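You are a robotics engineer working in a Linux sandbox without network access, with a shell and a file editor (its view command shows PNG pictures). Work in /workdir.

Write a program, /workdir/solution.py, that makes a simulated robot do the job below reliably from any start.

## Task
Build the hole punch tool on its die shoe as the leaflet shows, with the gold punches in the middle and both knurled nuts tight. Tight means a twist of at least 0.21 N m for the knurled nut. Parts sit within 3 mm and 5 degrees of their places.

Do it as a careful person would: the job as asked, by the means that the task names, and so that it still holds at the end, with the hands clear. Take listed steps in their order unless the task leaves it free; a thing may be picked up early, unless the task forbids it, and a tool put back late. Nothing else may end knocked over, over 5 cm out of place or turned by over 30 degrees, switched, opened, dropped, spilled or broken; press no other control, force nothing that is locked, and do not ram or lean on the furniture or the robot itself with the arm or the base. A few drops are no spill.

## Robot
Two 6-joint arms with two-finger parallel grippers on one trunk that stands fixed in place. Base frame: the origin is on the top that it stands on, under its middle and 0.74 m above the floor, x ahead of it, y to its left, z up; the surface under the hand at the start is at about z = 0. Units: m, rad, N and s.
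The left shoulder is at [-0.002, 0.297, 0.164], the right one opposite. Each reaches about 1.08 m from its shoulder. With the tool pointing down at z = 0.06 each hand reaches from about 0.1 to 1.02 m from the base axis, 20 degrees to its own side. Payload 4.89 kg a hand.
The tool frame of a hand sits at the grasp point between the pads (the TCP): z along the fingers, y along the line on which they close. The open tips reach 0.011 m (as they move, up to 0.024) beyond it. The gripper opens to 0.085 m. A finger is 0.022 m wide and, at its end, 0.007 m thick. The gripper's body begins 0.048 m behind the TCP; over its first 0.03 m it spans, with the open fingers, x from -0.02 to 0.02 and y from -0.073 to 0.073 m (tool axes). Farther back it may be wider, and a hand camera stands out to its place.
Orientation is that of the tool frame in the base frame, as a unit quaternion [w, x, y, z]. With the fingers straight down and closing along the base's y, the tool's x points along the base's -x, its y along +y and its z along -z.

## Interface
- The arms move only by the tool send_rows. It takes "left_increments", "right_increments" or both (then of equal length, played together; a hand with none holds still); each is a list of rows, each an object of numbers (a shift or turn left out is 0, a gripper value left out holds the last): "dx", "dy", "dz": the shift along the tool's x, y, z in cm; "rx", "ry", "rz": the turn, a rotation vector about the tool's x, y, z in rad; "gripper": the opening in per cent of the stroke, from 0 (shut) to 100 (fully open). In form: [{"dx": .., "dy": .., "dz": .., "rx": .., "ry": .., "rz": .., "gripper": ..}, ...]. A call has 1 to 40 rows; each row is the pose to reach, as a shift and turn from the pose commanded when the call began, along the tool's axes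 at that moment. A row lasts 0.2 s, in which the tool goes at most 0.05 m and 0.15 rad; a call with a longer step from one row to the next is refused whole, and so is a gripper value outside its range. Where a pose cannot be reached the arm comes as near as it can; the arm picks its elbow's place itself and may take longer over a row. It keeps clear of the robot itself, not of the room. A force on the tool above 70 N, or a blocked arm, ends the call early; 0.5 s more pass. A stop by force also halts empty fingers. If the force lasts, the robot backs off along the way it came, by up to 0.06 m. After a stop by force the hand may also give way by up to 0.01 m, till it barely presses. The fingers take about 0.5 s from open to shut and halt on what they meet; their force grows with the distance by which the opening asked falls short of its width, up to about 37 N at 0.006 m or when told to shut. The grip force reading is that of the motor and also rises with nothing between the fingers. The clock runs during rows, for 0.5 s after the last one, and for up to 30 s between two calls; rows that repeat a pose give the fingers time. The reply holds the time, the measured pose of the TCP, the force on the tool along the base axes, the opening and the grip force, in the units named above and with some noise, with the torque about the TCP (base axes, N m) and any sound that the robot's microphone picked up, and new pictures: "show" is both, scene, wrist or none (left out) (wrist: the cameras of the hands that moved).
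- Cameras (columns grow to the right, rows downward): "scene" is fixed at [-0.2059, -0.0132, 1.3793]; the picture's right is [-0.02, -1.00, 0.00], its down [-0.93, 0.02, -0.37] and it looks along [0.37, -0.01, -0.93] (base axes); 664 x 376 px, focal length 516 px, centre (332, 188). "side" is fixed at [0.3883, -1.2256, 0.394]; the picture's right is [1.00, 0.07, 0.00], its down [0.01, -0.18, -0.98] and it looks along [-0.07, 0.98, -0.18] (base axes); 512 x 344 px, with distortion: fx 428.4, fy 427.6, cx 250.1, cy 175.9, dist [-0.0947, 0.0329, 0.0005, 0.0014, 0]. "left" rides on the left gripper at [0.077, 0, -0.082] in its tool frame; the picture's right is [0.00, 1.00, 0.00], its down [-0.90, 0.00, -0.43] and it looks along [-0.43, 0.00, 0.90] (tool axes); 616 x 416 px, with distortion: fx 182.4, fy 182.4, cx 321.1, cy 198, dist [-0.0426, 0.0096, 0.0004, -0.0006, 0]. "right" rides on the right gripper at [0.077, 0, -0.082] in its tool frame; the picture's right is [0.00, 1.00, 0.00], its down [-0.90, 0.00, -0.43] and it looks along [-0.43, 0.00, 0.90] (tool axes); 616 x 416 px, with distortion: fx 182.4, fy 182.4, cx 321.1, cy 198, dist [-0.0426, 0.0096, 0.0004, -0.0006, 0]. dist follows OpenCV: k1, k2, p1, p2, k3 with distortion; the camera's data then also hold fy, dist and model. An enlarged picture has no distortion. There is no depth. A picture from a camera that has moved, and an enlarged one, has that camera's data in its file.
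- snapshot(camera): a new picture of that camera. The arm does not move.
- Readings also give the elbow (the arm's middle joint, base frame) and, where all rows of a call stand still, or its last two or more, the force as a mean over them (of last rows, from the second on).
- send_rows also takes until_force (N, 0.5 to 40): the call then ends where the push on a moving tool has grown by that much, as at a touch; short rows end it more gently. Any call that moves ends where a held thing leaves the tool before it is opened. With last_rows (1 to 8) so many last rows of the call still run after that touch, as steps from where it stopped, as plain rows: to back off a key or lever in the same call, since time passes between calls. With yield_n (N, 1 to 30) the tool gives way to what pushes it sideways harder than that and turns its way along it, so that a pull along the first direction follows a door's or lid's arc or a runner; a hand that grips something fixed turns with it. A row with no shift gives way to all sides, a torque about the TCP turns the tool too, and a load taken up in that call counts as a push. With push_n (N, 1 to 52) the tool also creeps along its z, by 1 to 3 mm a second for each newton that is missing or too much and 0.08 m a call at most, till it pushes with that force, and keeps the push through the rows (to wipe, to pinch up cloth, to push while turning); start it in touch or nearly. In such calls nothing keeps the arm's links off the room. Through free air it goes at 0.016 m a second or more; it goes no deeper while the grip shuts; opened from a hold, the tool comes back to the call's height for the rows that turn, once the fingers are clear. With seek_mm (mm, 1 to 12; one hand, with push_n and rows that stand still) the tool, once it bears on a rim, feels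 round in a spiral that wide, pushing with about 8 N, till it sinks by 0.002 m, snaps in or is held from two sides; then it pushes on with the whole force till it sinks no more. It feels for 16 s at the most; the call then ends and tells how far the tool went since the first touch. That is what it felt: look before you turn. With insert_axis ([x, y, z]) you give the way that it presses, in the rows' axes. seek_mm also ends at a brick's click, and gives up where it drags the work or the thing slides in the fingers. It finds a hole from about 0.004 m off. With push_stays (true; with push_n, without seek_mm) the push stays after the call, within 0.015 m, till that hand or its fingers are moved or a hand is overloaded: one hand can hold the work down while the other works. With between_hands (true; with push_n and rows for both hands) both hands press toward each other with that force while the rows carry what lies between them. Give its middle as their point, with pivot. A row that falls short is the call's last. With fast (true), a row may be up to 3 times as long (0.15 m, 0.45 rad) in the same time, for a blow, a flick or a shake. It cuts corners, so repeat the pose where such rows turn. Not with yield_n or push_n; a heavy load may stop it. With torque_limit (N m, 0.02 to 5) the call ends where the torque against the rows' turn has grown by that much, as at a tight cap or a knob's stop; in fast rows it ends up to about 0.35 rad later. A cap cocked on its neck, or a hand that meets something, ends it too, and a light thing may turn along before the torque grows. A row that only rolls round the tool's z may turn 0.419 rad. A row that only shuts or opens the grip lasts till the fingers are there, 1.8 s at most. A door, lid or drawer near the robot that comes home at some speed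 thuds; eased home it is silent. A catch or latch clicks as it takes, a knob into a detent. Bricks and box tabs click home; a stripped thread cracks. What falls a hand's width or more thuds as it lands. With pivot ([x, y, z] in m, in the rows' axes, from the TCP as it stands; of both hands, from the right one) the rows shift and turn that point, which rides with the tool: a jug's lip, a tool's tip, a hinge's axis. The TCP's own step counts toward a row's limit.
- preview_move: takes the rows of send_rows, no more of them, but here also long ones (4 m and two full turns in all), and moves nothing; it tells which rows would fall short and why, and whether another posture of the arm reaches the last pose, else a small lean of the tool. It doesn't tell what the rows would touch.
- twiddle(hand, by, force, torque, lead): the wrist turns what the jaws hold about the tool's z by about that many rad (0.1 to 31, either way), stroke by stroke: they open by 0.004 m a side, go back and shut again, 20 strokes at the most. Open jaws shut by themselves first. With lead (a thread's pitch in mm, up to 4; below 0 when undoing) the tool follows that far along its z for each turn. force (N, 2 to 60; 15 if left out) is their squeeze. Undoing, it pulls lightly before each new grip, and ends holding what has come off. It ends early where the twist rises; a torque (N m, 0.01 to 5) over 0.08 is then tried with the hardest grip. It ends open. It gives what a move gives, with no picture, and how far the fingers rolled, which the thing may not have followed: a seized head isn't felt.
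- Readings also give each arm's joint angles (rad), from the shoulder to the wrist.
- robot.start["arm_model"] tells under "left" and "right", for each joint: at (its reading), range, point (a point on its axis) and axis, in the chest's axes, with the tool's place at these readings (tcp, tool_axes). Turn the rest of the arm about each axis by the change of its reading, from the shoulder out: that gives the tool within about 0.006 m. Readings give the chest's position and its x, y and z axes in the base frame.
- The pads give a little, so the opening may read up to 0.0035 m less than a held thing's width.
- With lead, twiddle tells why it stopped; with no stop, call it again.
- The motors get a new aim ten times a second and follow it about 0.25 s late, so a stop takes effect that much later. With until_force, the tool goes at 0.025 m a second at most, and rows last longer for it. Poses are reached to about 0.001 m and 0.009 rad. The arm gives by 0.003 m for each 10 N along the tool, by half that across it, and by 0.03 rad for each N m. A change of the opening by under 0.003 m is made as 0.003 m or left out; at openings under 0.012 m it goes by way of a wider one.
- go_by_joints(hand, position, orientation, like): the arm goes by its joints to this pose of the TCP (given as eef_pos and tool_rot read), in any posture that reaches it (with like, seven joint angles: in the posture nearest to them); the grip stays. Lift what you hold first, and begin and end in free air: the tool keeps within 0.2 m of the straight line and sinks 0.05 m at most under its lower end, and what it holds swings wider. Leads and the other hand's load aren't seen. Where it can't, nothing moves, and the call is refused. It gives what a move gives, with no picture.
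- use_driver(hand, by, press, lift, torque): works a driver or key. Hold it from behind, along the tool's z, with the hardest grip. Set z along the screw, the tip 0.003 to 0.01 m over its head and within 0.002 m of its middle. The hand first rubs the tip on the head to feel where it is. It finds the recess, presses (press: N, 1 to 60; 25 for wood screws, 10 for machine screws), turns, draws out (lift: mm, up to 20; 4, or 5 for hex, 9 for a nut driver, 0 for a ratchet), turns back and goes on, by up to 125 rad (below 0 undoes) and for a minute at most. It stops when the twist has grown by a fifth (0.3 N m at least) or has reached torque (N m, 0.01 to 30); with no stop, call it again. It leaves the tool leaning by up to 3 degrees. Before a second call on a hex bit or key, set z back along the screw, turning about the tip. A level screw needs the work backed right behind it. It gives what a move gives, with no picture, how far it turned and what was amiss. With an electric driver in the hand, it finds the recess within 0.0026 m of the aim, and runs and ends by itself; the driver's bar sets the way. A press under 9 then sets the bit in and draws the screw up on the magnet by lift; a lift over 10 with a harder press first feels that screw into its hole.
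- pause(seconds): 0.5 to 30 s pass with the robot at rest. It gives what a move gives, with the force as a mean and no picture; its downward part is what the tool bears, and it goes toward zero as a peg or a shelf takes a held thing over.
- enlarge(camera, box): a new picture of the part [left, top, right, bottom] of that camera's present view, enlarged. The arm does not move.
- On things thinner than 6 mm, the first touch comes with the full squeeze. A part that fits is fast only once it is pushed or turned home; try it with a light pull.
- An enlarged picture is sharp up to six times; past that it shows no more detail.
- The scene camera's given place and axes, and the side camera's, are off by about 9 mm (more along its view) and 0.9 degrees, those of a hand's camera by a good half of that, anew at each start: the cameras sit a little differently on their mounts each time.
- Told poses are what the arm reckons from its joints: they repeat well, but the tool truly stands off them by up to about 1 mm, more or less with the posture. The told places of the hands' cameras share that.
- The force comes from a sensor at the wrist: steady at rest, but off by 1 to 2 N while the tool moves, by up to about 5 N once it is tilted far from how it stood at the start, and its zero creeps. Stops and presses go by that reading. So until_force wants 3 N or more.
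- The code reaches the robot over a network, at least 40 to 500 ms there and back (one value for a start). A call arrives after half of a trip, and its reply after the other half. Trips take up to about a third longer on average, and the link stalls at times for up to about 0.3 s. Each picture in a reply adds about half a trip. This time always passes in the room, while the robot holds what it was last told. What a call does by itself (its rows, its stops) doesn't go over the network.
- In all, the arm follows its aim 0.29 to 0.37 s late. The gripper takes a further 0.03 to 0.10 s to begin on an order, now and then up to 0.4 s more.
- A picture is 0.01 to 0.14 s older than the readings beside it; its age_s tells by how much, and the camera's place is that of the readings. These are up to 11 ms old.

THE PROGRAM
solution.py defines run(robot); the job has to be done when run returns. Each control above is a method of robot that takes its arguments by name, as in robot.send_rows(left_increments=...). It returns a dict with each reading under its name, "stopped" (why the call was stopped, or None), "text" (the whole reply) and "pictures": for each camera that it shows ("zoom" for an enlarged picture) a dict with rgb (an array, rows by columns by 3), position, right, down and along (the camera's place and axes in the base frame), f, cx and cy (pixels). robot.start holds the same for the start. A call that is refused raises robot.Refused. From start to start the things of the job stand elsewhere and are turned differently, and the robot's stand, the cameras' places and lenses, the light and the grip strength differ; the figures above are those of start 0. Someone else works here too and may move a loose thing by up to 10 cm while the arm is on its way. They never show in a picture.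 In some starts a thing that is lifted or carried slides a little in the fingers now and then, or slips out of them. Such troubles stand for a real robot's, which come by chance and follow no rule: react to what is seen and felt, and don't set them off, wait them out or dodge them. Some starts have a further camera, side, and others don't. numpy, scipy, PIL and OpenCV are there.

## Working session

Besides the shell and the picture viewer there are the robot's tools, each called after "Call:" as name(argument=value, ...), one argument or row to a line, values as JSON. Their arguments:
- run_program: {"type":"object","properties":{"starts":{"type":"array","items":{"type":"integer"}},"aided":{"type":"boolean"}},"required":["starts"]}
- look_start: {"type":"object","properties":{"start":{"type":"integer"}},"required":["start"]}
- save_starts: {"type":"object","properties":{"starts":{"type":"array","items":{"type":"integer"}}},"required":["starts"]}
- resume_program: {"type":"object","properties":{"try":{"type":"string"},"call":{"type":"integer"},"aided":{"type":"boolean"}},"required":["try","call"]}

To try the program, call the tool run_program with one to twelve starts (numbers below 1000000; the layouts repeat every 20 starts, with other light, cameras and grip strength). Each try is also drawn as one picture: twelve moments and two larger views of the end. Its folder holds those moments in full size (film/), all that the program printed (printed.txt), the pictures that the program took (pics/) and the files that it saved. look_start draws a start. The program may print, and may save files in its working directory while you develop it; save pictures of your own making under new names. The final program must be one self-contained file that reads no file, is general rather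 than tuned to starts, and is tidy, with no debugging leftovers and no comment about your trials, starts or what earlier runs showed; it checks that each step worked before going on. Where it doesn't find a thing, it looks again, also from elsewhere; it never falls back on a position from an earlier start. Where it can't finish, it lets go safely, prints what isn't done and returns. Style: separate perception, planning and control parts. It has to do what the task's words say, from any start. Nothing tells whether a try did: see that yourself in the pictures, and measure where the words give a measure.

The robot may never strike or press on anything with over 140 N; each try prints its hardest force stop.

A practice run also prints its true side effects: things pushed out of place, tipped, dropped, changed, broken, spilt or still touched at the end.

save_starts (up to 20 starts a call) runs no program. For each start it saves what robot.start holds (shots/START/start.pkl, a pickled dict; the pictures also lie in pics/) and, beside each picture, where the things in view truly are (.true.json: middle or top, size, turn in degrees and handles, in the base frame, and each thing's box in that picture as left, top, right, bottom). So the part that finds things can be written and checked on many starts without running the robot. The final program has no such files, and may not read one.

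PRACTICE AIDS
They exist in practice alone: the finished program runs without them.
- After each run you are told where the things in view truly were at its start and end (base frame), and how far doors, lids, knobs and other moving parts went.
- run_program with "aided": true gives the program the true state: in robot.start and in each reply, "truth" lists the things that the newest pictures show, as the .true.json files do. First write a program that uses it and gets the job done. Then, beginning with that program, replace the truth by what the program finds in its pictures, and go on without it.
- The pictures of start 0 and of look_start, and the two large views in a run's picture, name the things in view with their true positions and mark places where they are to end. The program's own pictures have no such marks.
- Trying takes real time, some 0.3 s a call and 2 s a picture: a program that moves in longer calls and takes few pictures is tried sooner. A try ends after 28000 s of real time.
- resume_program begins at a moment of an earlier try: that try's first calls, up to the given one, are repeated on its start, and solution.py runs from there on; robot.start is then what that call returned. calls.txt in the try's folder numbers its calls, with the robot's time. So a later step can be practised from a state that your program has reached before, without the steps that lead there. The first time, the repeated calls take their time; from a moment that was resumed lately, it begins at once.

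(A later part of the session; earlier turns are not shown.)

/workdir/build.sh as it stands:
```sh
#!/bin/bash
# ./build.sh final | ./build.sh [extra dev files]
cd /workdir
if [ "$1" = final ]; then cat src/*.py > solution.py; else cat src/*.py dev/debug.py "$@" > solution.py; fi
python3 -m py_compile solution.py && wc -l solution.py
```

Call:
run_program(
  starts=[210,211,212,213,214,215,216,217,218,219],
)

```text
start 210: the program ran to its end; ended at 927 s after 402 calls; force stops 0; side effects: none; picture: runs/035_start210/film.png
truly, at the start (base frame, m): black die plate middle [0.177, 0.264, 0.006], turned -116.0 degrees; silver guide plate middle [0.307, 0.29, 0.006], turned -86.0 degrees; blue head plate middle [0.405, 0.243, 0.005], turned -83.0 degrees; thin black punch middle [0.465, -0.205, 0.024], turned -126.0 degrees; thick gold punch middle [0.422, -0.263, 0.024], turned -126.0 degrees; thick gold punch middle [0.486, -0.176, 0.024], turned -126.0 degrees; thin black punch middle [0.444, -0.234, 0.024], turned -126.0 degrees; red die spring middle [0.227, -0.072, 0.023], turned -72.0 degrees; red die spring middle [0.249, -0.14, 0.023], turned -72.0 degrees; knurled nut middle [0.176, -0.089, 0.017], turned -72.0 degrees; knurled nut middle [0.198, -0.157, 0.017], turned -72.0 degrees; leaflet middle [0.594, 0.108, 0.133], turned -99.0 degrees; punch block middle [0.454, -0.219, 0.015], turned -126.0 degrees
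truly, at the end (base frame, m): black die plate middle [0.33, 0.02, 0.026], turned -90.0 degrees; silver guide plate middle [0.33, 0.02, 0.056], turned -90.0 degrees; blue head plate middle [0.33, 0.02, 0.082], turned -90.0 degrees; thin black punch middle [0.33, 0.048, 0.056], turned -127.0 degrees; thick gold punch middle [0.33, 0.01, 0.056], turned -127.0 degrees; thick gold punch middle [0.33, 0.029, 0.056], turned -30.0 degrees; thin black punch middle [0.33, -0.009, 0.056], turned -127.0 degrees; red die spring middle [0.33, -0.042, 0.035], turned -66.0 degrees; red die spring middle [0.33, 0.082, 0.035], turned -66.0 degrees; knurled nut middle [0.33, -0.042, 0.095], turned -96.0 degrees; knurled nut middle [0.33, 0.082, 0.095], turned -98.0 degrees; punch block middle [0.454, -0.219, 0.015], turned -126.0 degrees; parts board middle [0.214, -0.114, 0.011], turned -72.0 degrees; leaflet middle [0.594, 0.108, 0.133], turned -99.0 degrees
The hole punch tool is built and both nuts are tight.

start 211: the program ran to its end; ended at 755 s after 262 calls; force stops 0; side effects: none; picture: runs/035_start211/film.png
truly, at the start (base frame, m): black die plate middle [0.26, 0.205, 0.006], turned -75.0 degrees; silver guide plate middle [0.348, 0.247, 0.006], turned -95.0 degrees; blue head plate middle [0.431, 0.225, 0.005], turned -91.0 degrees; thin black punch middle [0.365, -0.173, 0.024], turned -65.0 degrees; thick gold punch middle [0.395, -0.239, 0.024], turned -65.0 degrees; thick gold punch middle [0.35, -0.141, 0.024], turned -65.0 degrees; thin black punch middle [0.38, -0.206, 0.024], turned -65.0 degrees; red die spring middle [0.241, -0.096, 0.023], turned -70.0 degrees; red die spring middle [0.266, -0.163, 0.023], turned -70.0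 degrees; knurled nut middle [0.191, -0.115, 0.017], turned -70.0 degrees; knurled nut middle [0.216, -0.182, 0.017], turned -70.0 degrees; leaflet middle [0.582, 0.065, 0.133], turned -85.0 degrees; punch block middle [0.373, -0.19, 0.015], turned -65.0 degrees
truly, at the end (base frame, m): black die plate middle [0.33, 0.02, 0.026], turned -90.0 degrees; silver guide plate middle [0.33, 0.02, 0.056], turned -90.0 degrees; blue head plate middle [0.33, 0.019, 0.082], turned -90.0 degrees; thin black punch middle [0.33, 0.048, 0.056], turned -65.0 degrees; thick gold punch middle [0.33, 0.029, 0.056], turned -65.0 degrees; thick gold punch middle [0.33, 0.01, 0.056], turned -66.0 degrees; thin black punch middle [0.33, -0.009, 0.056], turned -66.0 degrees; red die spring middle [0.33, 0.082, 0.035], turned -69.0 degrees; red die spring middle [0.329, -0.042, 0.035], turned -68.0 degrees; knurled nut middle [0.33, 0.082, 0.095], turned -92.0 degrees; knurled nut middle [0.33, -0.042, 0.095], turned -94.0 degrees; punch block middle [0.373, -0.19, 0.015], turned -65.0 degrees; parts board middle [0.229, -0.139, 0.011], turned -70.0 degrees; leaflet middle [0.582, 0.065, 0.133], turned -85.0 degrees
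The hole punch tool is built and both nuts are tight.

start 212: the program ran to its end; ended at 705 s after 270 calls; force stops 0; side effects: none; picture: runs/035_start212/film.png
truly, at the start (base frame, m): black die plate middle [0.234, 0.162, 0.006], turned -68.0 degrees; silver guide plate middle [0.336, 0.245, 0.006], turned -78.0 degrees; blue head plate middle [0.435, 0.257, 0.005], turned -78.0 degrees; thin black punch middle [0.401, -0.106, 0.024], turned -117.0 degrees; thick gold punch middle [0.369, -0.17, 0.024], turned -117.0 degrees; thick gold punch middle [0.417, -0.074, 0.024], turned -117.0 degrees; thin black punch middle [0.385, -0.138, 0.024], turned -117.0 degrees; red die spring middle [0.249, -0.156, 0.023], turned -110.0 degrees; red die spring middle [0.224, -0.223, 0.023], turned -110.0 degrees; knurled nut middle [0.199, -0.137, 0.017], turned -110.0 degrees; knurled nut middle [0.174, -0.205, 0.017], turned -110.0 degrees; leaflet middle [0.607, -0.073, 0.133], turned -85.0 degrees; punch block middle [0.393, -0.122, 0.015], turned -117.0 degrees; parts board middle [0.212, -0.18, 0.011], turned -110.0 degrees
truly, at the end (base frame, m): black die plate middle [0.33, 0.02, 0.026], turned -90.0 degrees; silver guide plate middle [0.33, 0.02, 0.056], turned -90.0 degrees; blue head plate middle [0.33, 0.02, 0.082], turned -90.0 degrees; thin black punch middle [0.33, 0.048, 0.056], turned -117.0 degrees; thick gold punch middle [0.33, 0.01, 0.056], turned -116.0 degrees; thick gold punch middle [0.33, 0.029, 0.056], turned -116.0 degrees; thin black punch middle [0.33, -0.009, 0.056], turned -116.0 degrees; red die spring middle [0.33, 0.082, 0.035], turned -111.0 degrees; red die spring middle [0.33, -0.042,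 0.035], turned -111.0 degrees; knurled nut middle [0.33, 0.082, 0.095], turned -132.0 degrees; knurled nut middle [0.33, -0.042, 0.095], turned -132.0 degrees; punch block middle [0.393, -0.122, 0.015], turned -117.0 degrees; parts board middle [0.213, -0.18, 0.011], turned -110.0 degrees; leaflet middle [0.607, -0.073, 0.133], turned -85.0 degrees
The hole punch tool is built and both nuts are tight.

start 213: the program ran to its end; ended at 730 s after 270 calls; force stops 0; side effects: none; picture: runs/035_start213/film.png
truly, at the start (base frame, m): black die plate middle [0.151, 0.194, 0.006], turned -90.0 degrees; silver guide plate middle [0.317, 0.229, 0.006], turned -106.0 degrees; blue head plate middle [0.435, 0.251, 0.005], turned -95.0 degrees; thin black punch middle [0.316, -0.204, 0.024], turned -71.0 degrees; thick gold punch middle [0.339, -0.272, 0.024], turned -71.0 degrees; thick gold punch middle [0.304, -0.17, 0.024], turned -71.0 degrees; thin black punch middle [0.327, -0.238, 0.024], turned -71.0 degrees; red die spring middle [0.212, -0.091, 0.023], turned -118.0 degrees; red die spring middle [0.178, -0.155, 0.023], turned -118.0 degrees; knurled nut middle [0.164, -0.066, 0.017], turned -118.0 degrees; knurled nut middle [0.131, -0.13, 0.017], turned -118.0 degrees; leaflet middle [0.624, -0.059, 0.133], turned -81.0 degrees; punch block middle [0.322, -0.221, 0.015], turned -71.0 degrees
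truly, at the end (base frame, m): black die plate middle [0.33, 0.02, 0.026], turned -90.0 degrees; silver guide plate middle [0.33, 0.02, 0.056], turned -90.0 degrees; blue head plate middle [0.33, 0.02, 0.082], turned -90.0 degrees; thin black punch middle [0.329, 0.048, 0.056], turned -71.0 degrees; thick gold punch middle [0.33, 0.01, 0.056], turned -71.0 degrees; thick gold punch middle [0.33, 0.029, 0.056], turned -72.0 degrees; thin black punch middle [0.33, -0.009, 0.056], turned -71.0 degrees; red die spring middle [0.33, 0.082, 0.035], turned -114.0 degrees; red die spring middle [0.331, -0.043, 0.035], turned -113.0 degrees; knurled nut middle [0.33, -0.042, 0.095], turned -142.0 degrees; knurled nut middle [0.33, 0.082, 0.095], turned -140.0 degrees; punch block middle [0.321, -0.221, 0.015], turned -71.0 degrees; parts board middle [0.172, -0.111, 0.011], turned -118.0 degrees; leaflet middle [0.624, -0.059, 0.133], turned -81.0 degrees
The hole punch tool is built and both nuts are tight.

start 214: the program ran to its end; ended at 744 s after 266 calls; force stops 0; side effects: none; picture: runs/035_start214/film.png
truly, at the start (base frame, m): black die plate middle [0.203, 0.184, 0.006], turned -77.0 degrees; silver guide plate middle [0.303, 0.234, 0.006], turned -72.0 degrees; blue head plate middle [0.396, 0.297, 0.005], turned -88.0 degrees; thin black punch middle [0.377, -0.244, 0.024], turned -79.0 degrees; thick gold punch middle [0.391, -0.315, 0.024], turned -79.0 degrees; thick gold punch middle [0.37, -0.209, 0.024], turned -79.0 degrees; thin black punch middle [0.384, -0.279, 0.024], turned -79.0 degrees; red die spring middle [0.277, -0.182, 0.023], turned -122.0 degrees; red die spring middle [0.239, -0.242, 0.023], turned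 -122.0 degrees; knurled nut middle [0.232, -0.153, 0.017], turned -122.0 degrees; knurled nut middle [0.193, -0.213, 0.017], turned -122.0 degrees; leaflet middle [0.56, 0.019, 0.133], turned -87.0 degrees; punch block middle [0.38, -0.262, 0.015], turned -79.0 degrees
truly, at the end (base frame, m): black die plate middle [0.33, 0.02, 0.026], turned -90.0 degrees; silver guide plate middle [0.33, 0.02, 0.056], turned -90.0 degrees; blue head plate middle [0.33, 0.02, 0.082], turned -90.0 degrees; thin black punch middle [0.33, -0.009, 0.056], turned -78.0 degrees; thick gold punch middle [0.33, 0.01, 0.056], turned -79.0 degrees; thick gold punch middle [0.33, 0.029, 0.056], turned -78.0 degrees; thin black punch middle [0.33, 0.048, 0.056], turned -78.0 degrees; red die spring middle [0.331, 0.082, 0.035], turned -121.0 degrees; red die spring middle [0.33, -0.042, 0.035], turned -121.0 degrees; knurled nut middle [0.33, -0.042, 0.095], turned -145.0 degrees; knurled nut middle [0.33, 0.082, 0.095], turned -144.0 degrees; punch block middle [0.38, -0.262, 0.015], turned -79.0 degrees; parts board middle [0.236, -0.198, 0.011], turned -122.0 degrees; leaflet middle [0.56, 0.019, 0.133], turned -87.0 degrees
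The hole punch tool is built and both nuts are tight.

start 215: the program ran to its end; ended at 817 s after 311 calls; force stops 0; side effects: none; picture: runs/035_start215/film.png
truly, at the start (base frame, m): black die plate middle [0.246, 0.131, 0.006], turned -118.0 degrees; silver guide plate middle [0.32, 0.281, 0.006], turned -111.0 degrees; blue head plate middle [0.419, 0.196, 0.005], turned -92.0 degrees; thin black punch middle [0.385, -0.154, 0.024], turned -66.0 degrees; thick gold punch middle [0.415, -0.22, 0.024], turned -66.0 degrees; thick gold punch middle [0.371, -0.121, 0.024], turned -66.0 degrees; thin black punch middle [0.4, -0.187, 0.024], turned -66.0 degrees; red die spring middle [0.271, -0.194, 0.023], turned -75.0 degrees; red die spring middle [0.289, -0.263, 0.023], turned -75.0 degrees; knurled nut middle [0.218, -0.207, 0.017], turned -75.0 degrees; knurled nut middle [0.237, -0.277, 0.017], turned -75.0 degrees; leaflet middle [0.586, -0.046, 0.133], turned -98.0 degrees; punch block middle [0.393, -0.17, 0.015], turned -66.0 degrees; parts board middle [0.254, -0.235, 0.011], turned -75.0 degrees
truly, at the end (base frame, m): black die plate middle [0.33, 0.02, 0.026], turned -90.0 degrees; silver guide plate middle [0.33, 0.02, 0.056], turned -90.0 degrees; blue head plate middle [0.33, 0.02, 0.082], turned -90.0 degrees; thin black punch middle [0.33, 0.048, 0.056], turned -66.0 degrees; thick gold punch middle [0.33, 0.01, 0.056], turned -66.0 degrees; thick gold punch middle [0.33, 0.029, 0.056], turned -66.0 degrees; thin black punch middle [0.33, -0.009, 0.056], turned -66.0 degrees; red die spring middle [0.33, -0.042, 0.035], turned -74.0 degrees; red die spring middle [0.33, 0.081, 0.035], turned -74.0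 degrees; knurled nut middle [0.33, -0.042, 0.095], turned -96.0 degrees; knurled nut middle [0.33, 0.082, 0.095], turned -68.0 degrees; punch block middle [0.393, -0.17, 0.015], turned -66.0 degrees; parts board middle [0.254, -0.235, 0.011], turned -75.0 degrees; leaflet middle [0.586, -0.046, 0.133], turned -98.0 degrees
The hole punch tool is built and both nuts are tight.

start 216: the program ran to its end; ended at 786 s after 289 calls; force stops 0; side effects: none; picture: runs/035_start216/film.png
truly, at the start (base frame, m): black die plate middle [0.15, 0.176, 0.006], turned -76.0 degrees; silver guide plate middle [0.338, 0.289, 0.006], turned -82.0 degrees; blue head plate middle [0.514, 0.24, 0.005], turned -102.0 degrees; thin black punch middle [0.348, -0.197, 0.024], turned -115.0 degrees; thick gold punch middle [0.318, -0.263, 0.024], turned -115.0 degrees; thick gold punch middle [0.363, -0.165, 0.024], turned -115.0 degrees; thin black punch middle [0.333, -0.23, 0.024], turned -115.0 degrees; red die spring middle [0.231, -0.17, 0.023], turned -111.0 degrees; red die spring middle [0.205, -0.237, 0.023], turned -111.0 degrees; knurled nut middle [0.18, -0.15, 0.017], turned -111.0 degrees; knurled nut middle [0.154, -0.218, 0.017], turned -111.0 degrees; leaflet middle [0.613, -0.091, 0.133], turned -76.0 degrees; punch block middle [0.341, -0.214, 0.015], turned -115.0 degrees
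truly, at the end (base frame, m): black die plate middle [0.33, 0.02, 0.026], turned -90.0 degrees; silver guide plate middle [0.33, 0.019, 0.056], turned -90.0 degrees; blue head plate middle [0.33, 0.02, 0.082], turned -90.0 degrees; thin black punch middle [0.329, 0.048, 0.056], turned -115.0 degrees; thick gold punch middle [0.33, 0.01, 0.056], turned -115.0 degrees; thick gold punch middle [0.33, 0.029, 0.056], turned -115.0 degrees; thin black punch middle [0.33, -0.009, 0.056], turned -114.0 degrees; red die spring middle [0.33, 0.081, 0.035], turned -112.0 degrees; red die spring middle [0.33, -0.043, 0.035], turned -97.0 degrees; knurled nut middle [0.33, 0.082, 0.095], turned -127.0 degrees; knurled nut middle [0.33, -0.042, 0.095], turned -123.0 degrees; punch block middle [0.341, -0.214, 0.015], turned -115.0 degrees; parts board middle [0.194, -0.194, 0.011], turned -111.0 degrees; leaflet middle [0.613, -0.091, 0.133], turned -76.0 degrees
The hole punch tool is built and both nuts are tight.

start 217: the program ran to its end; ended at 774 s after 308 calls; force stops 0; side effects: none; picture: runs/035_start217/film.png
truly, at the start (base frame, m): black die plate middle [0.204, 0.232, 0.006], turned -115.0 degrees; silver guide plate middle [0.292, 0.288, 0.006], turned -93.0 degrees; blue head plate middle [0.442, 0.231, 0.005], turned -90.0 degrees; thin black punch middle [0.434, -0.192, 0.024], turned -105.0 degrees; thick gold punch middle [0.415, -0.262, 0.024], turned -105.0 degrees; thick gold punch middle [0.443, -0.157, 0.024], turned -105.0 degrees; thin black punch middle [0.425, -0.227, 0.024], turned -105.0 degrees; red die spring middle [0.269, -0.185, 0.023], turned -81.0 degrees; red die spring middle [0.28, -0.256, 0.023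], turned -81.0 degrees; knurled nut middle [0.215, -0.194, 0.017], turned -81.0 degrees; knurled nut middle [0.226, -0.265, 0.017], turned -81.0 degrees; leaflet middle [0.594, 0.0, 0.133], turned -88.0 degrees
truly, at the end (base frame, m): black die plate middle [0.33, 0.02, 0.026], turned -90.0 degrees; silver guide plate middle [0.33, 0.02, 0.056], turned -90.0 degrees; blue head plate middle [0.33, 0.02, 0.082], turned -90.0 degrees; thin black punch middle [0.33, 0.048, 0.056], turned -105.0 degrees; thick gold punch middle [0.33, 0.01, 0.056], turned -105.0 degrees; thick gold punch middle [0.33, 0.029, 0.056], turned -105.0 degrees; thin black punch middle [0.33, -0.009, 0.056], turned -106.0 degrees; red die spring middle [0.33, 0.082, 0.035], turned -80.0 degrees; red die spring middle [0.331, -0.042, 0.035], turned -81.0 degrees; knurled nut middle [0.33, -0.042, 0.095], turned -107.0 degrees; knurled nut middle [0.33, 0.082, 0.095], turned -75.0 degrees; punch block middle [0.429, -0.209, 0.015], turned -105.0 degrees; parts board middle [0.248, -0.225, 0.011], turned -81.0 degrees; leaflet middle [0.594, 0.0, 0.133], turned -88.0 degrees
The hole punch tool is built and both nuts are tight.

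start 218: the program ran to its end; ended at 787 s after 267 calls; force stops 0; side effects: none; picture: runs/035_start218/film.png
truly, at the start (base frame, m): black die plate middle [0.25, 0.293, 0.006], turned -94.0 degrees; silver guide plate middle [0.201, 0.126, 0.006], turned -112.0 degrees; blue head plate middle [0.345, 0.22, 0.005], turned -101.0 degrees; thin black punch middle [0.431, -0.199, 0.024], turned -103.0 degrees; thick gold punch middle [0.414, -0.269, 0.024], turned -103.0 degrees; thick gold punch middle [0.439, -0.164, 0.024], turned -103.0 degrees; thin black punch middle [0.423, -0.234, 0.024], turned -103.0 degrees; red die spring middle [0.315, -0.158, 0.023], turned -99.0 degrees; red die spring middle [0.304, -0.229, 0.023], turned -99.0 degrees; knurled nut middle [0.261, -0.15, 0.017], turned -99.0 degrees; knurled nut middle [0.251, -0.221, 0.017], turned -99.0 degrees; leaflet middle [0.626, 0.055, 0.133], turned -79.0 degrees; punch block middle [0.427, -0.217, 0.015], turned -103.0 degrees; parts board middle [0.284, -0.19, 0.011], turned -99.0 degrees
truly, at the end (base frame, m): black die plate middle [0.33, 0.02, 0.026], turned -90.0 degrees; silver guide plate middle [0.33, 0.02, 0.056], turned -90.0 degrees; blue head plate middle [0.33, 0.02, 0.082], turned -90.0 degrees; thin black punch middle [0.329, 0.048, 0.056], turned -103.0 degrees; thick gold punch middle [0.33, 0.03, 0.056], turned -104.0 degrees; thick gold punch middle [0.33, 0.011, 0.056], turned -104.0 degrees; thin black punch middle [0.33, -0.009, 0.056], turned -103.0 degrees; red die spring middle [0.329, -0.042, 0.035], turned -99.0 degrees; red die spring middle [0.33, 0.082, 0.035], turned -99.0 degrees; knurled nut middle [0.33, -0.042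, 0.095], turned -122.0 degrees; knurled nut middle [0.33, 0.082, 0.095], turned -121.0 degrees; punch block middle [0.426, -0.216, 0.015], turned -103.0 degrees; parts board middle [0.284, -0.19, 0.011], turned -98.0 degrees; leaflet middle [0.626, 0.055, 0.133], turned -79.0 degrees
The hole punch tool is built and both nuts are tight.

start 219: the program ran to its end; ended at 784 s after 258 calls; force stops 0; side effects: none; picture: runs/035_start219/film.png
truly, at the start (base frame, m): black die plate middle [0.181, 0.159, 0.006], turned -59.0 degrees; silver guide plate middle [0.304, 0.303, 0.006], turned -116.0 degrees; blue head plate middle [0.452, 0.144, 0.005], turned -117.0 degrees; thin black punch middle [0.47, -0.215, 0.024], turned -89.0 degrees; thick gold punch middle [0.471, -0.287, 0.024], turned -89.0 degrees; thick gold punch middle [0.47, -0.179, 0.024], turned -89.0 degrees; thin black punch middle [0.471, -0.251, 0.024], turned -89.0 degrees; red die spring middle [0.32, -0.18, 0.023], turned -119.0 degrees; red die spring middle [0.285, -0.243, 0.023], turned -119.0 degrees; knurled nut middle [0.273, -0.154, 0.017], turned -119.0 degrees; knurled nut middle [0.238, -0.216, 0.017], turned -119.0 degrees; leaflet middle [0.625, 0.102, 0.133], turned -89.0 degrees; punch block middle [0.47, -0.233, 0.015], turned -89.0 degrees
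truly, at the end (base frame, m): black die plate middle [0.33, 0.02, 0.026], turned -90.0 degrees; silver guide plate middle [0.33, 0.02, 0.056], turned -90.0 degrees; blue head plate middle [0.33, 0.02, 0.082], turned -90.0 degrees; thin black punch middle [0.329, 0.048, 0.056], turned -90.0 degrees; thick gold punch middle [0.33, 0.01, 0.056], turned -89.0 degrees; thick gold punch middle [0.33, 0.029, 0.056], turned -90.0 degrees; thin black punch middle [0.33, -0.009, 0.056], turned -90.0 degrees; red die spring middle [0.329, 0.081, 0.035], turned -113.0 degrees; red die spring middle [0.33, -0.042, 0.035], turned -112.0 degrees; knurled nut middle [0.33, -0.042, 0.095], turned -145.0 degrees; knurled nut middle [0.33, 0.082, 0.095], turned -144.0 degrees; parts board middle [0.279, -0.199, 0.011], turned -119.0 degrees; punch block middle [0.47, -0.233, 0.015], turned -90.0 degrees; leaflet middle [0.625, 0.102, 0.133], turned -89.0 degrees
The hole punch tool is built and both nuts are tight.
```

```bash
cd /workdir; cp -r src /tmp/src_035; python3 dev/stat.py 035 | grep -E "PRINT|start|solved|slip at|SHOVE|NO MOVE" | cut -c1-130
```

```text
035_start210 OK grip 44.00 seeks 2
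  slip at | thud [370.7 -38.  143.8] [ 0.  -0.4  0.2] w 0.0
 PRINT The right gold punch: it slipped out of the fingers
 #53 solved 3 of 3 gold punch [462.9 -56.    6.2] tilt 83 yaw -72 q 0.77
 NO MOVE gold punch [462.9 -56.    6.2] tilt 83 yaw -72 q 0.77
 NO MOVE gold punch [462.9 -56.    6.2] tilt 83 yaw -72 q 0.77
 NO MOVE gold punch [462.9 -56.    6.2] tilt 83 yaw -72 q 0.77
 NO MOVE gold punch [462.9 -56.    6.2] tilt 83 yaw -72 q 0.77
 SHOVE (array([457.7, -18.5,  27. ]), array([447.5, -82.7,  27. ]), array([-9.1,  0. , -0. ]))
 #65 solved 3 of 3 gold punch [ 456.1 -109.8    6.3] tilt 83 yaw -80 q 0.80
 PRINT The left gold punch: it is not where it was
 #74 solved 3 of 3 gold punch [ 456.2 -110.     6.2] tilt 83 yaw -43 q 0.80
 PRINT The left gold punch: it is not where it was
 #83 solved 3 of 3 gold punch [ 456.  -109.9    6.2] tilt 83 yaw -29 q 0.82
035_start211 OK grip 39.20 seeks 2
035_start212 OK grip 39.90 seeks 2
035_start213 OK grip 38.60 seeks 2
035_start214 OK grip 27.60 seeks 2
035_start215 OK grip 31.10 seeks 2
035_start216 OK grip 22.20 seeks 2
035_start217 OK grip 38.70 seeks 2
035_start218 OK grip 42.00 seeks 2
035_start219 OK grip 45.00 seeks 3
```

```bash
cd /workdir; ./build.sh dev/inject.py
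```

```text
1815 solution.py
```

Call:
run_program(
  starts=[300,302,304,305,306,308,312,315],
)

```text
start 300: the program ran to its end; ended at 852 s after 367 calls; force stops 0; side effects: none; picture: runs/036_start300/film.png
truly, at the start (base frame, m): black die plate middle [0.174, 0.135, 0.006], turned -75.0 degrees; silver guide plate middle [0.304, 0.244, 0.006], turned -110.0 degrees; blue head plate middle [0.405, 0.237, 0.005], turned -104.0 degrees; thin black punch middle [0.402, -0.221, 0.024], turned -60.0 degrees; thick gold punch middle [0.439, -0.283, 0.024], turned -60.0 degrees; thick gold punch middle [0.384, -0.19, 0.024], turned -60.0 degrees; thin black punch middle [0.421, -0.252, 0.024], turned -60.0 degrees; red die spring middle [0.244, -0.057, 0.023], turned -61.0 degrees; red die spring middle [0.279, -0.12, 0.023], turned -61.0 degrees; knurled nut middle [0.197, -0.083, 0.017], turned -61.0 degrees; knurled nut middle [0.231, -0.146, 0.017], turned -61.0 degrees; leaflet middle [0.604, 0.099, 0.133], turned -102.0 degrees; punch block middle [0.411, -0.236, 0.015], turned -60.0 degrees
truly, at the end (base frame, m): black die plate middle [0.33, 0.02, 0.026], turned -90.0 degrees; silver guide plate middle [0.33, 0.02, 0.056], turned -90.0 degrees; blue head plate middle [0.33, 0.02, 0.082], turned -90.0 degrees; thin black punch middle [0.33, -0.008, 0.056], turned -75.0 degrees; thick gold punch middle [0.33, 0.03, 0.056], turned -60.0 degrees; thick gold punch middle [0.33, 0.01, 0.056], turned -59.0 degrees; thin black punch middle [0.331, 0.048, 0.056], turned -39.0 degrees; red die spring middle [0.33, -0.043, 0.035], turned -69.0 degrees; red die spring middle [0.33, 0.083, 0.035], turned -170.0 degrees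; knurled nut middle [0.33, 0.082, 0.095], turned -83.0 degrees; knurled nut middle [0.33, -0.042, 0.095], turned -84.0 degrees; punch block middle [0.411, -0.236, 0.015], turned -59.0 degrees; parts board middle [0.238, -0.101, 0.011], turned -61.0 degrees; leaflet middle [0.604, 0.099, 0.133], turned -102.0 degrees
The hole punch tool is built and both nuts are tight.

start 302: the program ran to its end; ended at 2099 s after 879 calls; force stops 0; side effects: none; picture: runs/036_start302/film.png
truly, at the start (base frame, m): black die plate middle [0.22, 0.132, 0.006], turned -83.0 degrees; silver guide plate middle [0.309, 0.267, 0.006], turned -85.0 degrees; blue head plate middle [0.419, 0.209, 0.005], turned -103.0 degrees; thin black punch middle [0.458, -0.206, 0.024], turned -56.0 degrees; thick gold punch middle [0.498, -0.266, 0.024], turned -56.0 degrees; thick gold punch middle [0.438, -0.176, 0.024], turned -56.0 degrees; thin black punch middle [0.478, -0.236, 0.024], turned -56.0 degrees; red die spring middle [0.202, -0.102, 0.023], turned -123.0 degrees; red die spring middle [0.163, -0.163, 0.023], turned -123.0 degrees; knurled nut middle [0.157, -0.073, 0.017], turned -123.0 degrees; knurled nut middle [0.118, -0.133, 0.017], turned -123.0 degrees; leaflet middle [0.594, 0.091, 0.133], turned -93.0 degrees; punch block middle [0.468, -0.221, 0.015], turned -56.0 degrees
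truly, at the end (base frame, m): black die plate middle [0.33, 0.02, 0.026], turned -90.0 degrees; silver guide plate middle [0.33, 0.02, 0.056], turned -90.0 degrees; blue head plate middle [0.419, 0.209, 0.005], turned -103.0 degrees; thin black punch middle [0.33, -0.008, 0.056], turned -41.0 degrees; thick gold punch middle [0.33, 0.011, 0.056], turned -56.0 degrees; thick gold punch middle [0.33, 0.03, 0.056], turned -56.0 degrees; thin black punch middle [0.471, 0.051, 0.007], turned -8.0 degrees; red die spring middle [0.331, 0.081, 0.035], turned -111.0 degrees; red die spring middle [0.33, -0.042, 0.035], turned -122.0 degrees; knurled nut middle [0.157, -0.073, 0.017], turned -123.0 degrees; knurled nut middle [0.118, -0.133, 0.017], turned -123.0 degrees; punch block middle [0.468, -0.221, 0.015], turned -56.0 degrees; leaflet middle [0.594, 0.091, 0.133], turned -93.0 degrees; parts board middle [0.161, -0.118, 0.011], turned -123.0 degrees
Stopped: the left black punch could not be fitted
Not done: left black punch, head plate, right nut, left nut

start 304: the program ran to its end; ended at 1034 s after 557 calls; force stops 0; side effects: none; picture: runs/036_start304/film.png
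truly, at the start (base frame, m): black die plate middle [0.199, 0.26, 0.006], turned -112.0 degrees; silver guide plate middle [0.282, 0.281, 0.006], turned -90.0 degrees; blue head plate middle [0.415, 0.193, 0.005], turned -72.0 degrees; thin black punch middle [0.309, -0.229, 0.024], turned -76.0 degrees; thick gold punch middle [0.327, -0.299, 0.024], turned -76.0 degrees; thick gold punch middle [0.3, -0.194, 0.024], turned -76.0 degrees; thin black punch middle [0.318, -0.264, 0.024], turned -76.0 degrees; red die spring middle [0.192, -0.134, 0.023], turned -68.0 degrees; red die spring middle [0.218, -0.201, 0.023], turned -68.0 degrees; knurled nut middle [0.141, -0.154, 0.017], turned -68.0 degrees; knurled nut middle [0.168, -0.221, 0.017], turned -68.0 degrees; leaflet middle [0.602, -0.064, 0.133], turned -95.0 degrees; punch block middle [0.314, -0.246, 0.015], turned -76.0 degrees
truly, at the end (base frame, m): black die plate middle [0.33, 0.02, 0.026], turned -90.0 degrees; silver guide plate middle [0.33, 0.02, 0.056], turned -90.0 degrees; blue head plate middle [0.33, 0.02, 0.082], turned -90.0 degrees; thin black punch middle [0.33, -0.009, 0.056], turned -75.0 degrees; thick gold punch middle [0.33, 0.029, 0.056], turned -59.0 degrees; thick gold punch middle [0.33, 0.01, 0.056], turned -73.0 degrees; thin black punch middle [0.33, 0.049, 0.056], turned -76.0 degrees; red die spring middle [0.33, -0.042, 0.035], turned -68.0 degrees; red die spring middle [0.33, 0.083, 0.035], turned -21.0 degrees; knurled nut middle [0.33, 0.082, 0.095], turned -90.0 degrees; knurled nut middle [0.33, -0.042, 0.095], turned -81.0 degrees; punch block middle [0.314, -0.245, 0.015], turned -76.0 degrees; parts board middle [0.18, -0.177, 0.011], turned -68.0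 degrees; leaflet middle [0.602, -0.064, 0.133], turned -95.0 degrees
The hole punch tool is built and both nuts are tight.

start 305: the program ran to its end; ended at 944 s after 387 calls; force stops 0; side effects: none; picture: runs/036_start305/film.png
truly, at the start (base frame, m): black die plate middle [0.215, 0.218, 0.006], turned -70.0 degrees; silver guide plate middle [0.3, 0.28, 0.006], turned -83.0 degrees; blue head plate middle [0.406, 0.301, 0.005], turned -66.0 degrees; thin black punch middle [0.309, -0.179, 0.024], turned -86.0 degrees; thick gold punch middle [0.315, -0.25, 0.024], turned -86.0 degrees; thick gold punch middle [0.306, -0.143, 0.024], turned -86.0 degrees; thin black punch middle [0.312, -0.214, 0.024], turned -86.0 degrees; red die spring middle [0.16, -0.075, 0.023], turned -64.0 degrees; red die spring middle [0.192, -0.14, 0.023], turned -64.0 degrees; knurled nut middle [0.112, -0.1, 0.017], turned -64.0 degrees; knurled nut middle [0.144, -0.164, 0.017], turned -64.0 degrees; leaflet middle [0.572, -0.029, 0.133], turned -84.0 degrees; punch block middle [0.311, -0.196, 0.015], turned -86.0 degrees
truly, at the end (base frame, m): black die plate middle [0.33, 0.02, 0.026], turned -90.0 degrees; silver guide plate middle [0.33, 0.02, 0.056], turned -90.0 degrees; blue head plate middle [0.33, 0.02, 0.082], turned -90.0 degrees; thin black punch middle [0.33, -0.009, 0.056], turned -72.0 degrees; thick gold punch middle [0.33, 0.029, 0.056], turned -85.0 degrees; thick gold punch middle [0.33, 0.01, 0.056], turned -122.0 degrees; thin black punch middle [0.33, 0.048, 0.056], turned -85.0 degrees; red die spring middle [0.33, 0.082, 0.035], turned -66.0 degrees; red die spring middle [0.33, -0.043, 0.035], turned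 156.0 degrees; knurled nut middle [0.33, -0.042, 0.095], turned -92.0 degrees; knurled nut middle [0.33, 0.082, 0.095], turned -81.0 degrees; punch block middle [0.311, -0.196, 0.015], turned -86.0 degrees; parts board middle [0.153, -0.12, 0.011], turned -63.0 degrees; leaflet middle [0.572, -0.029, 0.133], turned -84.0 degrees
The hole punch tool is built and both nuts are tight.

start 306: the program ran to its end; ended at 1144 s after 527 calls; force stops 0; side effects: none; picture: runs/036_start306/film.png
truly, at the start (base frame, m): black die plate middle [0.145, 0.15, 0.006], turned -70.0 degrees; silver guide plate middle [0.304, 0.248, 0.006], turned -75.0 degrees; blue head plate middle [0.471, 0.27, 0.005], turned -83.0 degrees; thin black punch middle [0.423, -0.169, 0.024], turned -94.0 degrees; thick gold punch middle [0.418, -0.241, 0.024], turned -94.0 degrees; thick gold punch middle [0.425, -0.133, 0.024], turned -94.0 degrees; thin black punch middle [0.421, -0.205, 0.024], turned -94.0 degrees; red die spring middle [0.337, -0.163, 0.023], turned -95.0 degrees; red die spring middle [0.332, -0.234, 0.023], turned -95.0 degrees; knurled nut middle [0.284, -0.158, 0.017], turned -95.0 degrees; knurled nut middle [0.278, -0.23, 0.017], turned -95.0 degrees; leaflet middle [0.576, -0.076, 0.133], turned -87.0 degrees; punch block middle [0.422, -0.187, 0.015], turned -94.0 degrees
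truly, at the end (base frame, m): black die plate middle [0.33, 0.02, 0.026], turned -90.0 degrees; silver guide plate middle [0.33, 0.02, 0.056], turned -90.0 degrees; blue head plate middle [0.33, 0.02, 0.082], turned -90.0 degrees; thin black punch middle [0.33, -0.009, 0.056], turned -94.0 degrees; thick gold punch middle [0.329, 0.01, 0.056], turned -134.0 degrees; thick gold punch middle [0.329, 0.029, 0.056], turned -29.0 degrees; thin black punch middle [0.329, 0.048, 0.056], turned 137.0 degrees; red die spring middle [0.33, 0.081, 0.035], turned -95.0 degrees; red die spring middle [0.33, -0.042, 0.035], turned -95.0 degrees; knurled nut middle [0.33, 0.082, 0.095], turned -92.0 degrees; knurled nut middle [0.33, -0.042, 0.095], turned -121.0 degrees; parts board middle [0.309, -0.196, 0.011], turned -95.0 degrees; punch block middle [0.421, -0.187, 0.015], turned -93.0 degrees; leaflet middle [0.576, -0.076, 0.133], turned -87.0 degrees
The hole punch tool is built and both nuts are tight.

start 308: the program ran to its end; ended at 1120 s after 478 calls; force stops 0; side effects: none; picture: runs/036_start308/film.png
truly, at the start (base frame, m): black die plate middle [0.223, 0.171, 0.006], turned -118.0 degrees; silver guide plate middle [0.332, 0.239, 0.006], turned -85.0 degrees; blue head plate middle [0.4, 0.21, 0.005], turned -87.0 degrees; thin black punch middle [0.412, -0.198, 0.024], turned -115.0 degrees; thick gold punch middle [0.382, -0.263, 0.024], turned -115.0 degrees; thick gold punch middle [0.427, -0.165, 0.024], turned -115.0 degrees; thin black punch middle [0.397, -0.231, 0.024], turned -115.0 degrees; red die spring middle [0.208, -0.17, 0.023], turned -117.0 degrees; red die spring middle [0.176, -0.234, 0.023],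 turned -117.0 degrees; knurled nut middle [0.16, -0.145, 0.017], turned -117.0 degrees; knurled nut middle [0.127, -0.21, 0.017], turned -117.0 degrees; leaflet middle [0.608, 0.148, 0.133], turned -107.0 degrees; punch block middle [0.405, -0.214, 0.015], turned -115.0 degrees
truly, at the end (base frame, m): black die plate middle [0.33, 0.02, 0.026], turned -90.0 degrees; silver guide plate middle [0.33, 0.02, 0.056], turned -90.0 degrees; blue head plate middle [0.33, 0.021, 0.082], turned 90.0 degrees; thin black punch middle [0.33, 0.049, 0.056], turned -93.0 degrees; thick gold punch middle [0.33, 0.03, 0.056], turned -114.0 degrees; thick gold punch middle [0.33, 0.01, 0.056], turned -107.0 degrees; thin black punch middle [0.33, -0.008, 0.056], turned 106.0 degrees; red die spring middle [0.33, -0.042, 0.035], turned -114.0 degrees; red die spring middle [0.329, 0.082, 0.035], turned -176.0 degrees; knurled nut middle [0.33, -0.042, 0.095], turned -140.0 degrees; knurled nut middle [0.33, 0.082, 0.095], turned -136.0 degrees; punch block middle [0.405, -0.214, 0.015], turned -115.0 degrees; parts board middle [0.168, -0.19, 0.011], turned -117.0 degrees; leaflet middle [0.608, 0.148, 0.133], turned -107.0 degrees
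The hole punch tool is built and both nuts are tight.

start 312: the program ran to its end; ended at 933 s after 421 calls; force stops 0; side effects: none; picture: runs/036_start312/film.png
truly, at the start (base frame, m): black die plate middle [0.234, 0.162, 0.006], turned -68.0 degrees; silver guide plate middle [0.336, 0.245, 0.006], turned -78.0 degrees; blue head plate middle [0.435, 0.257, 0.005], turned -78.0 degrees; thin black punch middle [0.401, -0.106, 0.024], turned -117.0 degrees; thick gold punch middle [0.369, -0.17, 0.024], turned -117.0 degrees; thick gold punch middle [0.417, -0.074, 0.024], turned -117.0 degrees; thin black punch middle [0.385, -0.138, 0.024], turned -117.0 degrees; red die spring middle [0.249, -0.156, 0.023], turned -110.0 degrees; red die spring middle [0.224, -0.223, 0.023], turned -110.0 degrees; knurled nut middle [0.199, -0.137, 0.017], turned -110.0 degrees; knurled nut middle [0.174, -0.205, 0.017], turned -110.0 degrees; leaflet middle [0.607, -0.073, 0.133], turned -85.0 degrees; punch block middle [0.393, -0.122, 0.015], turned -117.0 degrees
truly, at the end (base frame, m): black die plate middle [0.33, 0.02, 0.026], turned -90.0 degrees; silver guide plate middle [0.33, 0.02, 0.056], turned -90.0 degrees; blue head plate middle [0.33, 0.02, 0.082], turned -90.0 degrees; thin black punch middle [0.33, 0.048, 0.056], turned -108.0 degrees; thick gold punch middle [0.329, 0.01, 0.056], turned -113.0 degrees; thick gold punch middle [0.33, 0.03, 0.056], turned -117.0 degrees; thin black punch middle [0.33, -0.008, 0.056], turned -116.0 degrees; red die spring middle [0.329, 0.081, 0.035], turned 113.0 degrees; red die spring middle [0.33, -0.042, 0.035], turned -111.0 degrees; knurled nut middle [0.33, -0.042,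 0.095], turned -125.0 degrees; knurled nut middle [0.33, 0.082, 0.095], turned -128.0 degrees; punch block middle [0.393, -0.122, 0.015], turned -117.0 degrees; parts board middle [0.213, -0.18, 0.011], turned -110.0 degrees; leaflet middle [0.607, -0.073, 0.133], turned -85.0 degrees
The hole punch tool is built and both nuts are tight.

start 315: the program ran to its end; ended at 906 s after 383 calls; force stops 0; side effects: none; picture: runs/036_start315/film.png
truly, at the start (base frame, m): black die plate middle [0.246, 0.131, 0.006], turned -118.0 degrees; silver guide plate middle [0.32, 0.281, 0.006], turned -111.0 degrees; blue head plate middle [0.419, 0.196, 0.005], turned -92.0 degrees; thin black punch middle [0.385, -0.154, 0.024], turned -66.0 degrees; thick gold punch middle [0.415, -0.22, 0.024], turned -66.0 degrees; thick gold punch middle [0.371, -0.121, 0.024], turned -66.0 degrees; thin black punch middle [0.4, -0.187, 0.024], turned -66.0 degrees; red die spring middle [0.271, -0.194, 0.023], turned -75.0 degrees; red die spring middle [0.289, -0.263, 0.023], turned -75.0 degrees; knurled nut middle [0.218, -0.207, 0.017], turned -75.0 degrees; knurled nut middle [0.237, -0.277, 0.017], turned -75.0 degrees; leaflet middle [0.586, -0.046, 0.133], turned -98.0 degrees; punch block middle [0.393, -0.17, 0.015], turned -66.0 degrees; parts board middle [0.254, -0.235, 0.011], turned -75.0 degrees
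truly, at the end (base frame, m): black die plate middle [0.33, 0.02, 0.026], turned -90.0 degrees; silver guide plate middle [0.33, 0.02, 0.056], turned -90.0 degrees; blue head plate middle [0.33, 0.021, 0.082], turned -90.0 degrees; thin black punch middle [0.33, -0.009, 0.056], turned -65.0 degrees; thick gold punch middle [0.33, 0.01, 0.056], turned -66.0 degrees; thick gold punch middle [0.33, 0.03, 0.056], turned -76.0 degrees; thin black punch middle [0.33, 0.048, 0.056], turned -66.0 degrees; red die spring middle [0.33, -0.043, 0.035], turned -67.0 degrees; red die spring middle [0.329, 0.082, 0.035], turned -66.0 degrees; knurled nut middle [0.33, -0.042, 0.095], turned -96.0 degrees; knurled nut middle [0.33, 0.082, 0.095], turned -66.0 degrees; punch block middle [0.391, -0.17, 0.015], turned -65.0 degrees; parts board middle [0.254, -0.235, 0.011], turned -75.0 degrees; leaflet middle [0.586, -0.046, 0.133], turned -98.0 degrees
The hole punch tool is built and both nuts are tight.
```

```bash
cd /workdir; sed -n '/^left black punch/,$p' runs/036_start302/notes.txt | grep -v stock | cut -c1-175 | sed 's/array//g; s/  */ /g' | head -90
```

```text
left black punch 498.10 cpu 11.47
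 move black punch [ 478.5 -236. 24. ] tilt 0 yaw 0 q 0.84 | grasp [90. 0. -0.] w 14/38 | to seat [330. 48.5 56. ] [90. 0. -0.]
 #78 confirm shift [-0.8 0.1 0. ] turn [0. 0. 0.] q 0.89
 #79 confirm shift [-0. 0. 0.] turn [0. 0. 0.] q 0.98
 gripped 13.9 [-0.1 0.3 0.4] 36.00
 #80 check_grasp shift [-0. -0. 0.7] turn [-0. 0. -0.] q 0.99
INJ drop black punch at [374.3 -36.8 144.5]
 stop bring None | thud [344.7 20.4 144.6] [-0.5 0.1 -0.1] w 22.3
 gripped 0.0 [-0.3 0. 0.1] 28.70
PRINT The left black punch: dropped on purpose
left black punch 528.70 cpu 12.37
 #84 blobs black punch [[407.0, 159.0], [471.0, 57.0]]
 #85 solved 2 of 3 black punch [423.1 125.2 135.1] tilt 30 yaw -44 q 0.31
 #88 solved 3 of 3 black punch [472.1 51.2 6.8] tilt 88 yaw 100 q 0.63
 NO MOVE black punch [472.1 51.2 6.8] tilt 88 yaw 100 q 0.63
 NO MOVE black punch [472.1 51.2 6.8] tilt 88 yaw 100 q 0.63
 SHOVE None
 SHOVE None
PRINT The left black punch: the fingers can't get at it
left black punch 675.90 cpu 97.50
 #94 blobs black punch [[471.0, 56.0], [413.0, 153.0]]
 #95 solved 3 of 3 black punch [471.8 51.1 6.9] tilt 89 yaw 78 q 0.62
 NO MOVE black punch [471.8 51.1 6.9] tilt 89 yaw 78 q 0.62
 NO MOVE black punch [471.8 51.1 6.9] tilt 89 yaw 78 q 0.62
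 SHOVE None
 SHOVE None
PRINT The left black punch: the fingers can't get at it
left black punch 809.40 cpu 182.60
 #101 blobs black punch [[470.0, 55.0], [408.0, 158.0]]
 #102 solved 3 of 3 black punch [472.7 51.1 6.6] tilt 87 yaw 110 q 0.50
 #105 solved 2 of 3 black punch [372.4 80.9 49.7] tilt 0 yaw -0 q 0.10
 NO MOVE black punch [472.7 51.1 6.6] tilt 87 yaw 110 q 0.50
 NO MOVE black punch [472.7 51.1 6.6] tilt 87 yaw 110 q 0.50
 SHOVE None
 SHOVE None
PRINT The left black punch: the fingers can't get at it
left black punch 951.10 cpu 266.94
 #111 blobs black punch [[470.0, 55.0], [411.0, 153.0]]
 #112 solved 3 of 3 black punch [471.7 50.9 6.8] tilt 88 yaw 32 q 0.56
 #115 solved 2 of 3 black punch [370.6 76. 82.6] tilt 126 yaw -118 q 0.08
 NO MOVE black punch [471.7 50.9 6.8] tilt 88 yaw 32 q 0.56
 NO MOVE black punch [471.7 50.9 6.8] tilt 88 yaw 32 q 0.56
 SHOVE None
 SHOVE None
PRINT The left black punch: the fingers can't get at it
left black punch 1097.40 cpu 355.59
 #121 blobs black punch [[407.0, 159.0], [471.0, 56.0]]
 #122 solved 2 of 3 black punch [433. 116.8 158.9] tilt 145 yaw -60 q 0.34
 #125 solved 3 of 3 black punch [471.9 51.1 6.9] tilt 89 yaw 48 q 0.59
 NO MOVE black punch [471.9 51.1 6.9] tilt 89 yaw 48 q 0.59
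 NO MOVE black punch [471.9 51.1 6.9] tilt 89 yaw 48 q 0.59
 SHOVE None
 SHOVE None
PRINT The left black punch: the fingers can't get at it
left black punch 1251.60 cpu 447.79
 #131 blobs black punch [[471.0, 55.0], [408.0, 159.0]]
 #132 solved 3 of 3 black punch [472. 51.2 6.8] tilt 88 yaw 21 q 0.61
 NO MOVE black punch [472. 51.2 6.8] tilt 88 yaw 21 q 0.61
 NO MOVE black punch [472. 51.2 6.8] tilt 88 yaw 21 q 0.61
 SHOVE None
 SHOVE None
PRINT The left black punch: the fingers can't get at it
left black punch 1384.60 cpu 532.77
 #138 blobs black punch [[408.0, 159.0], [471.0, 56.0]]
 #139 solved 2 of 3 black punch [370.4 78.2 76.9] tilt 88 yaw 117 q 0.09
 #142 solved 3 of 3 black punch [472. 51.1 6.9] tilt 89 yaw 132 q 0.64
 NO MOVE black punch [472. 51.1 6.9] tilt 89 yaw 132 q 0.64
 NO MOVE black punch [472. 51.1 6.9] tilt 89 yaw 132 q 0.64
 SHOVE None
 SHOVE None
PRINT The left black punch: the fingers can't get at it
left black punch 1533.30 cpu 619.65
 #148 blobs black punch [[471.0, 55.0], [412.0, 154.0]]
 #149 solved 3 of 3 black punch [471.7 51.1 6.8] tilt 89 yaw 14 q 0.62
 NO MOVE black punch [471.7 51.1 6.8] tilt 89 yaw 14 q 0.62
 NO MOVE black punch [471.7 51.1 6.8] tilt 89 yaw 14 q 0.62
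 SHOVE None
 SHOVE None
PRINT The left black punch: the fingers can't get at it
left black punch 1670.90 cpu 709.59
 #155 blobs black punch [[470.0, 54.0], [407.0, 160.0]]
 #156 solved 3 of 3 black punch [471.9 50.9 6.8] tilt 88 yaw 105 q 0.58
 #159 solved 2 of 3 black punch [369.5 82.2 77.4] tilt 90 yaw 178 q 0.10
 NO MOVE black punch [471.9 50.9 6.8] tilt 88 yaw 105 q 0.58
 NO MOVE black punch [471.9 50.9 6.8] tilt 88 yaw 105 q 0.58
 SHOVE None
 SHOVE None
PRINT The left black punch: the fingers can't get at it
left black punch 1813.60 cpu 795.05
 #165 blobs black punch [[407.0, 160.0], [470.0, 55.0]]
```

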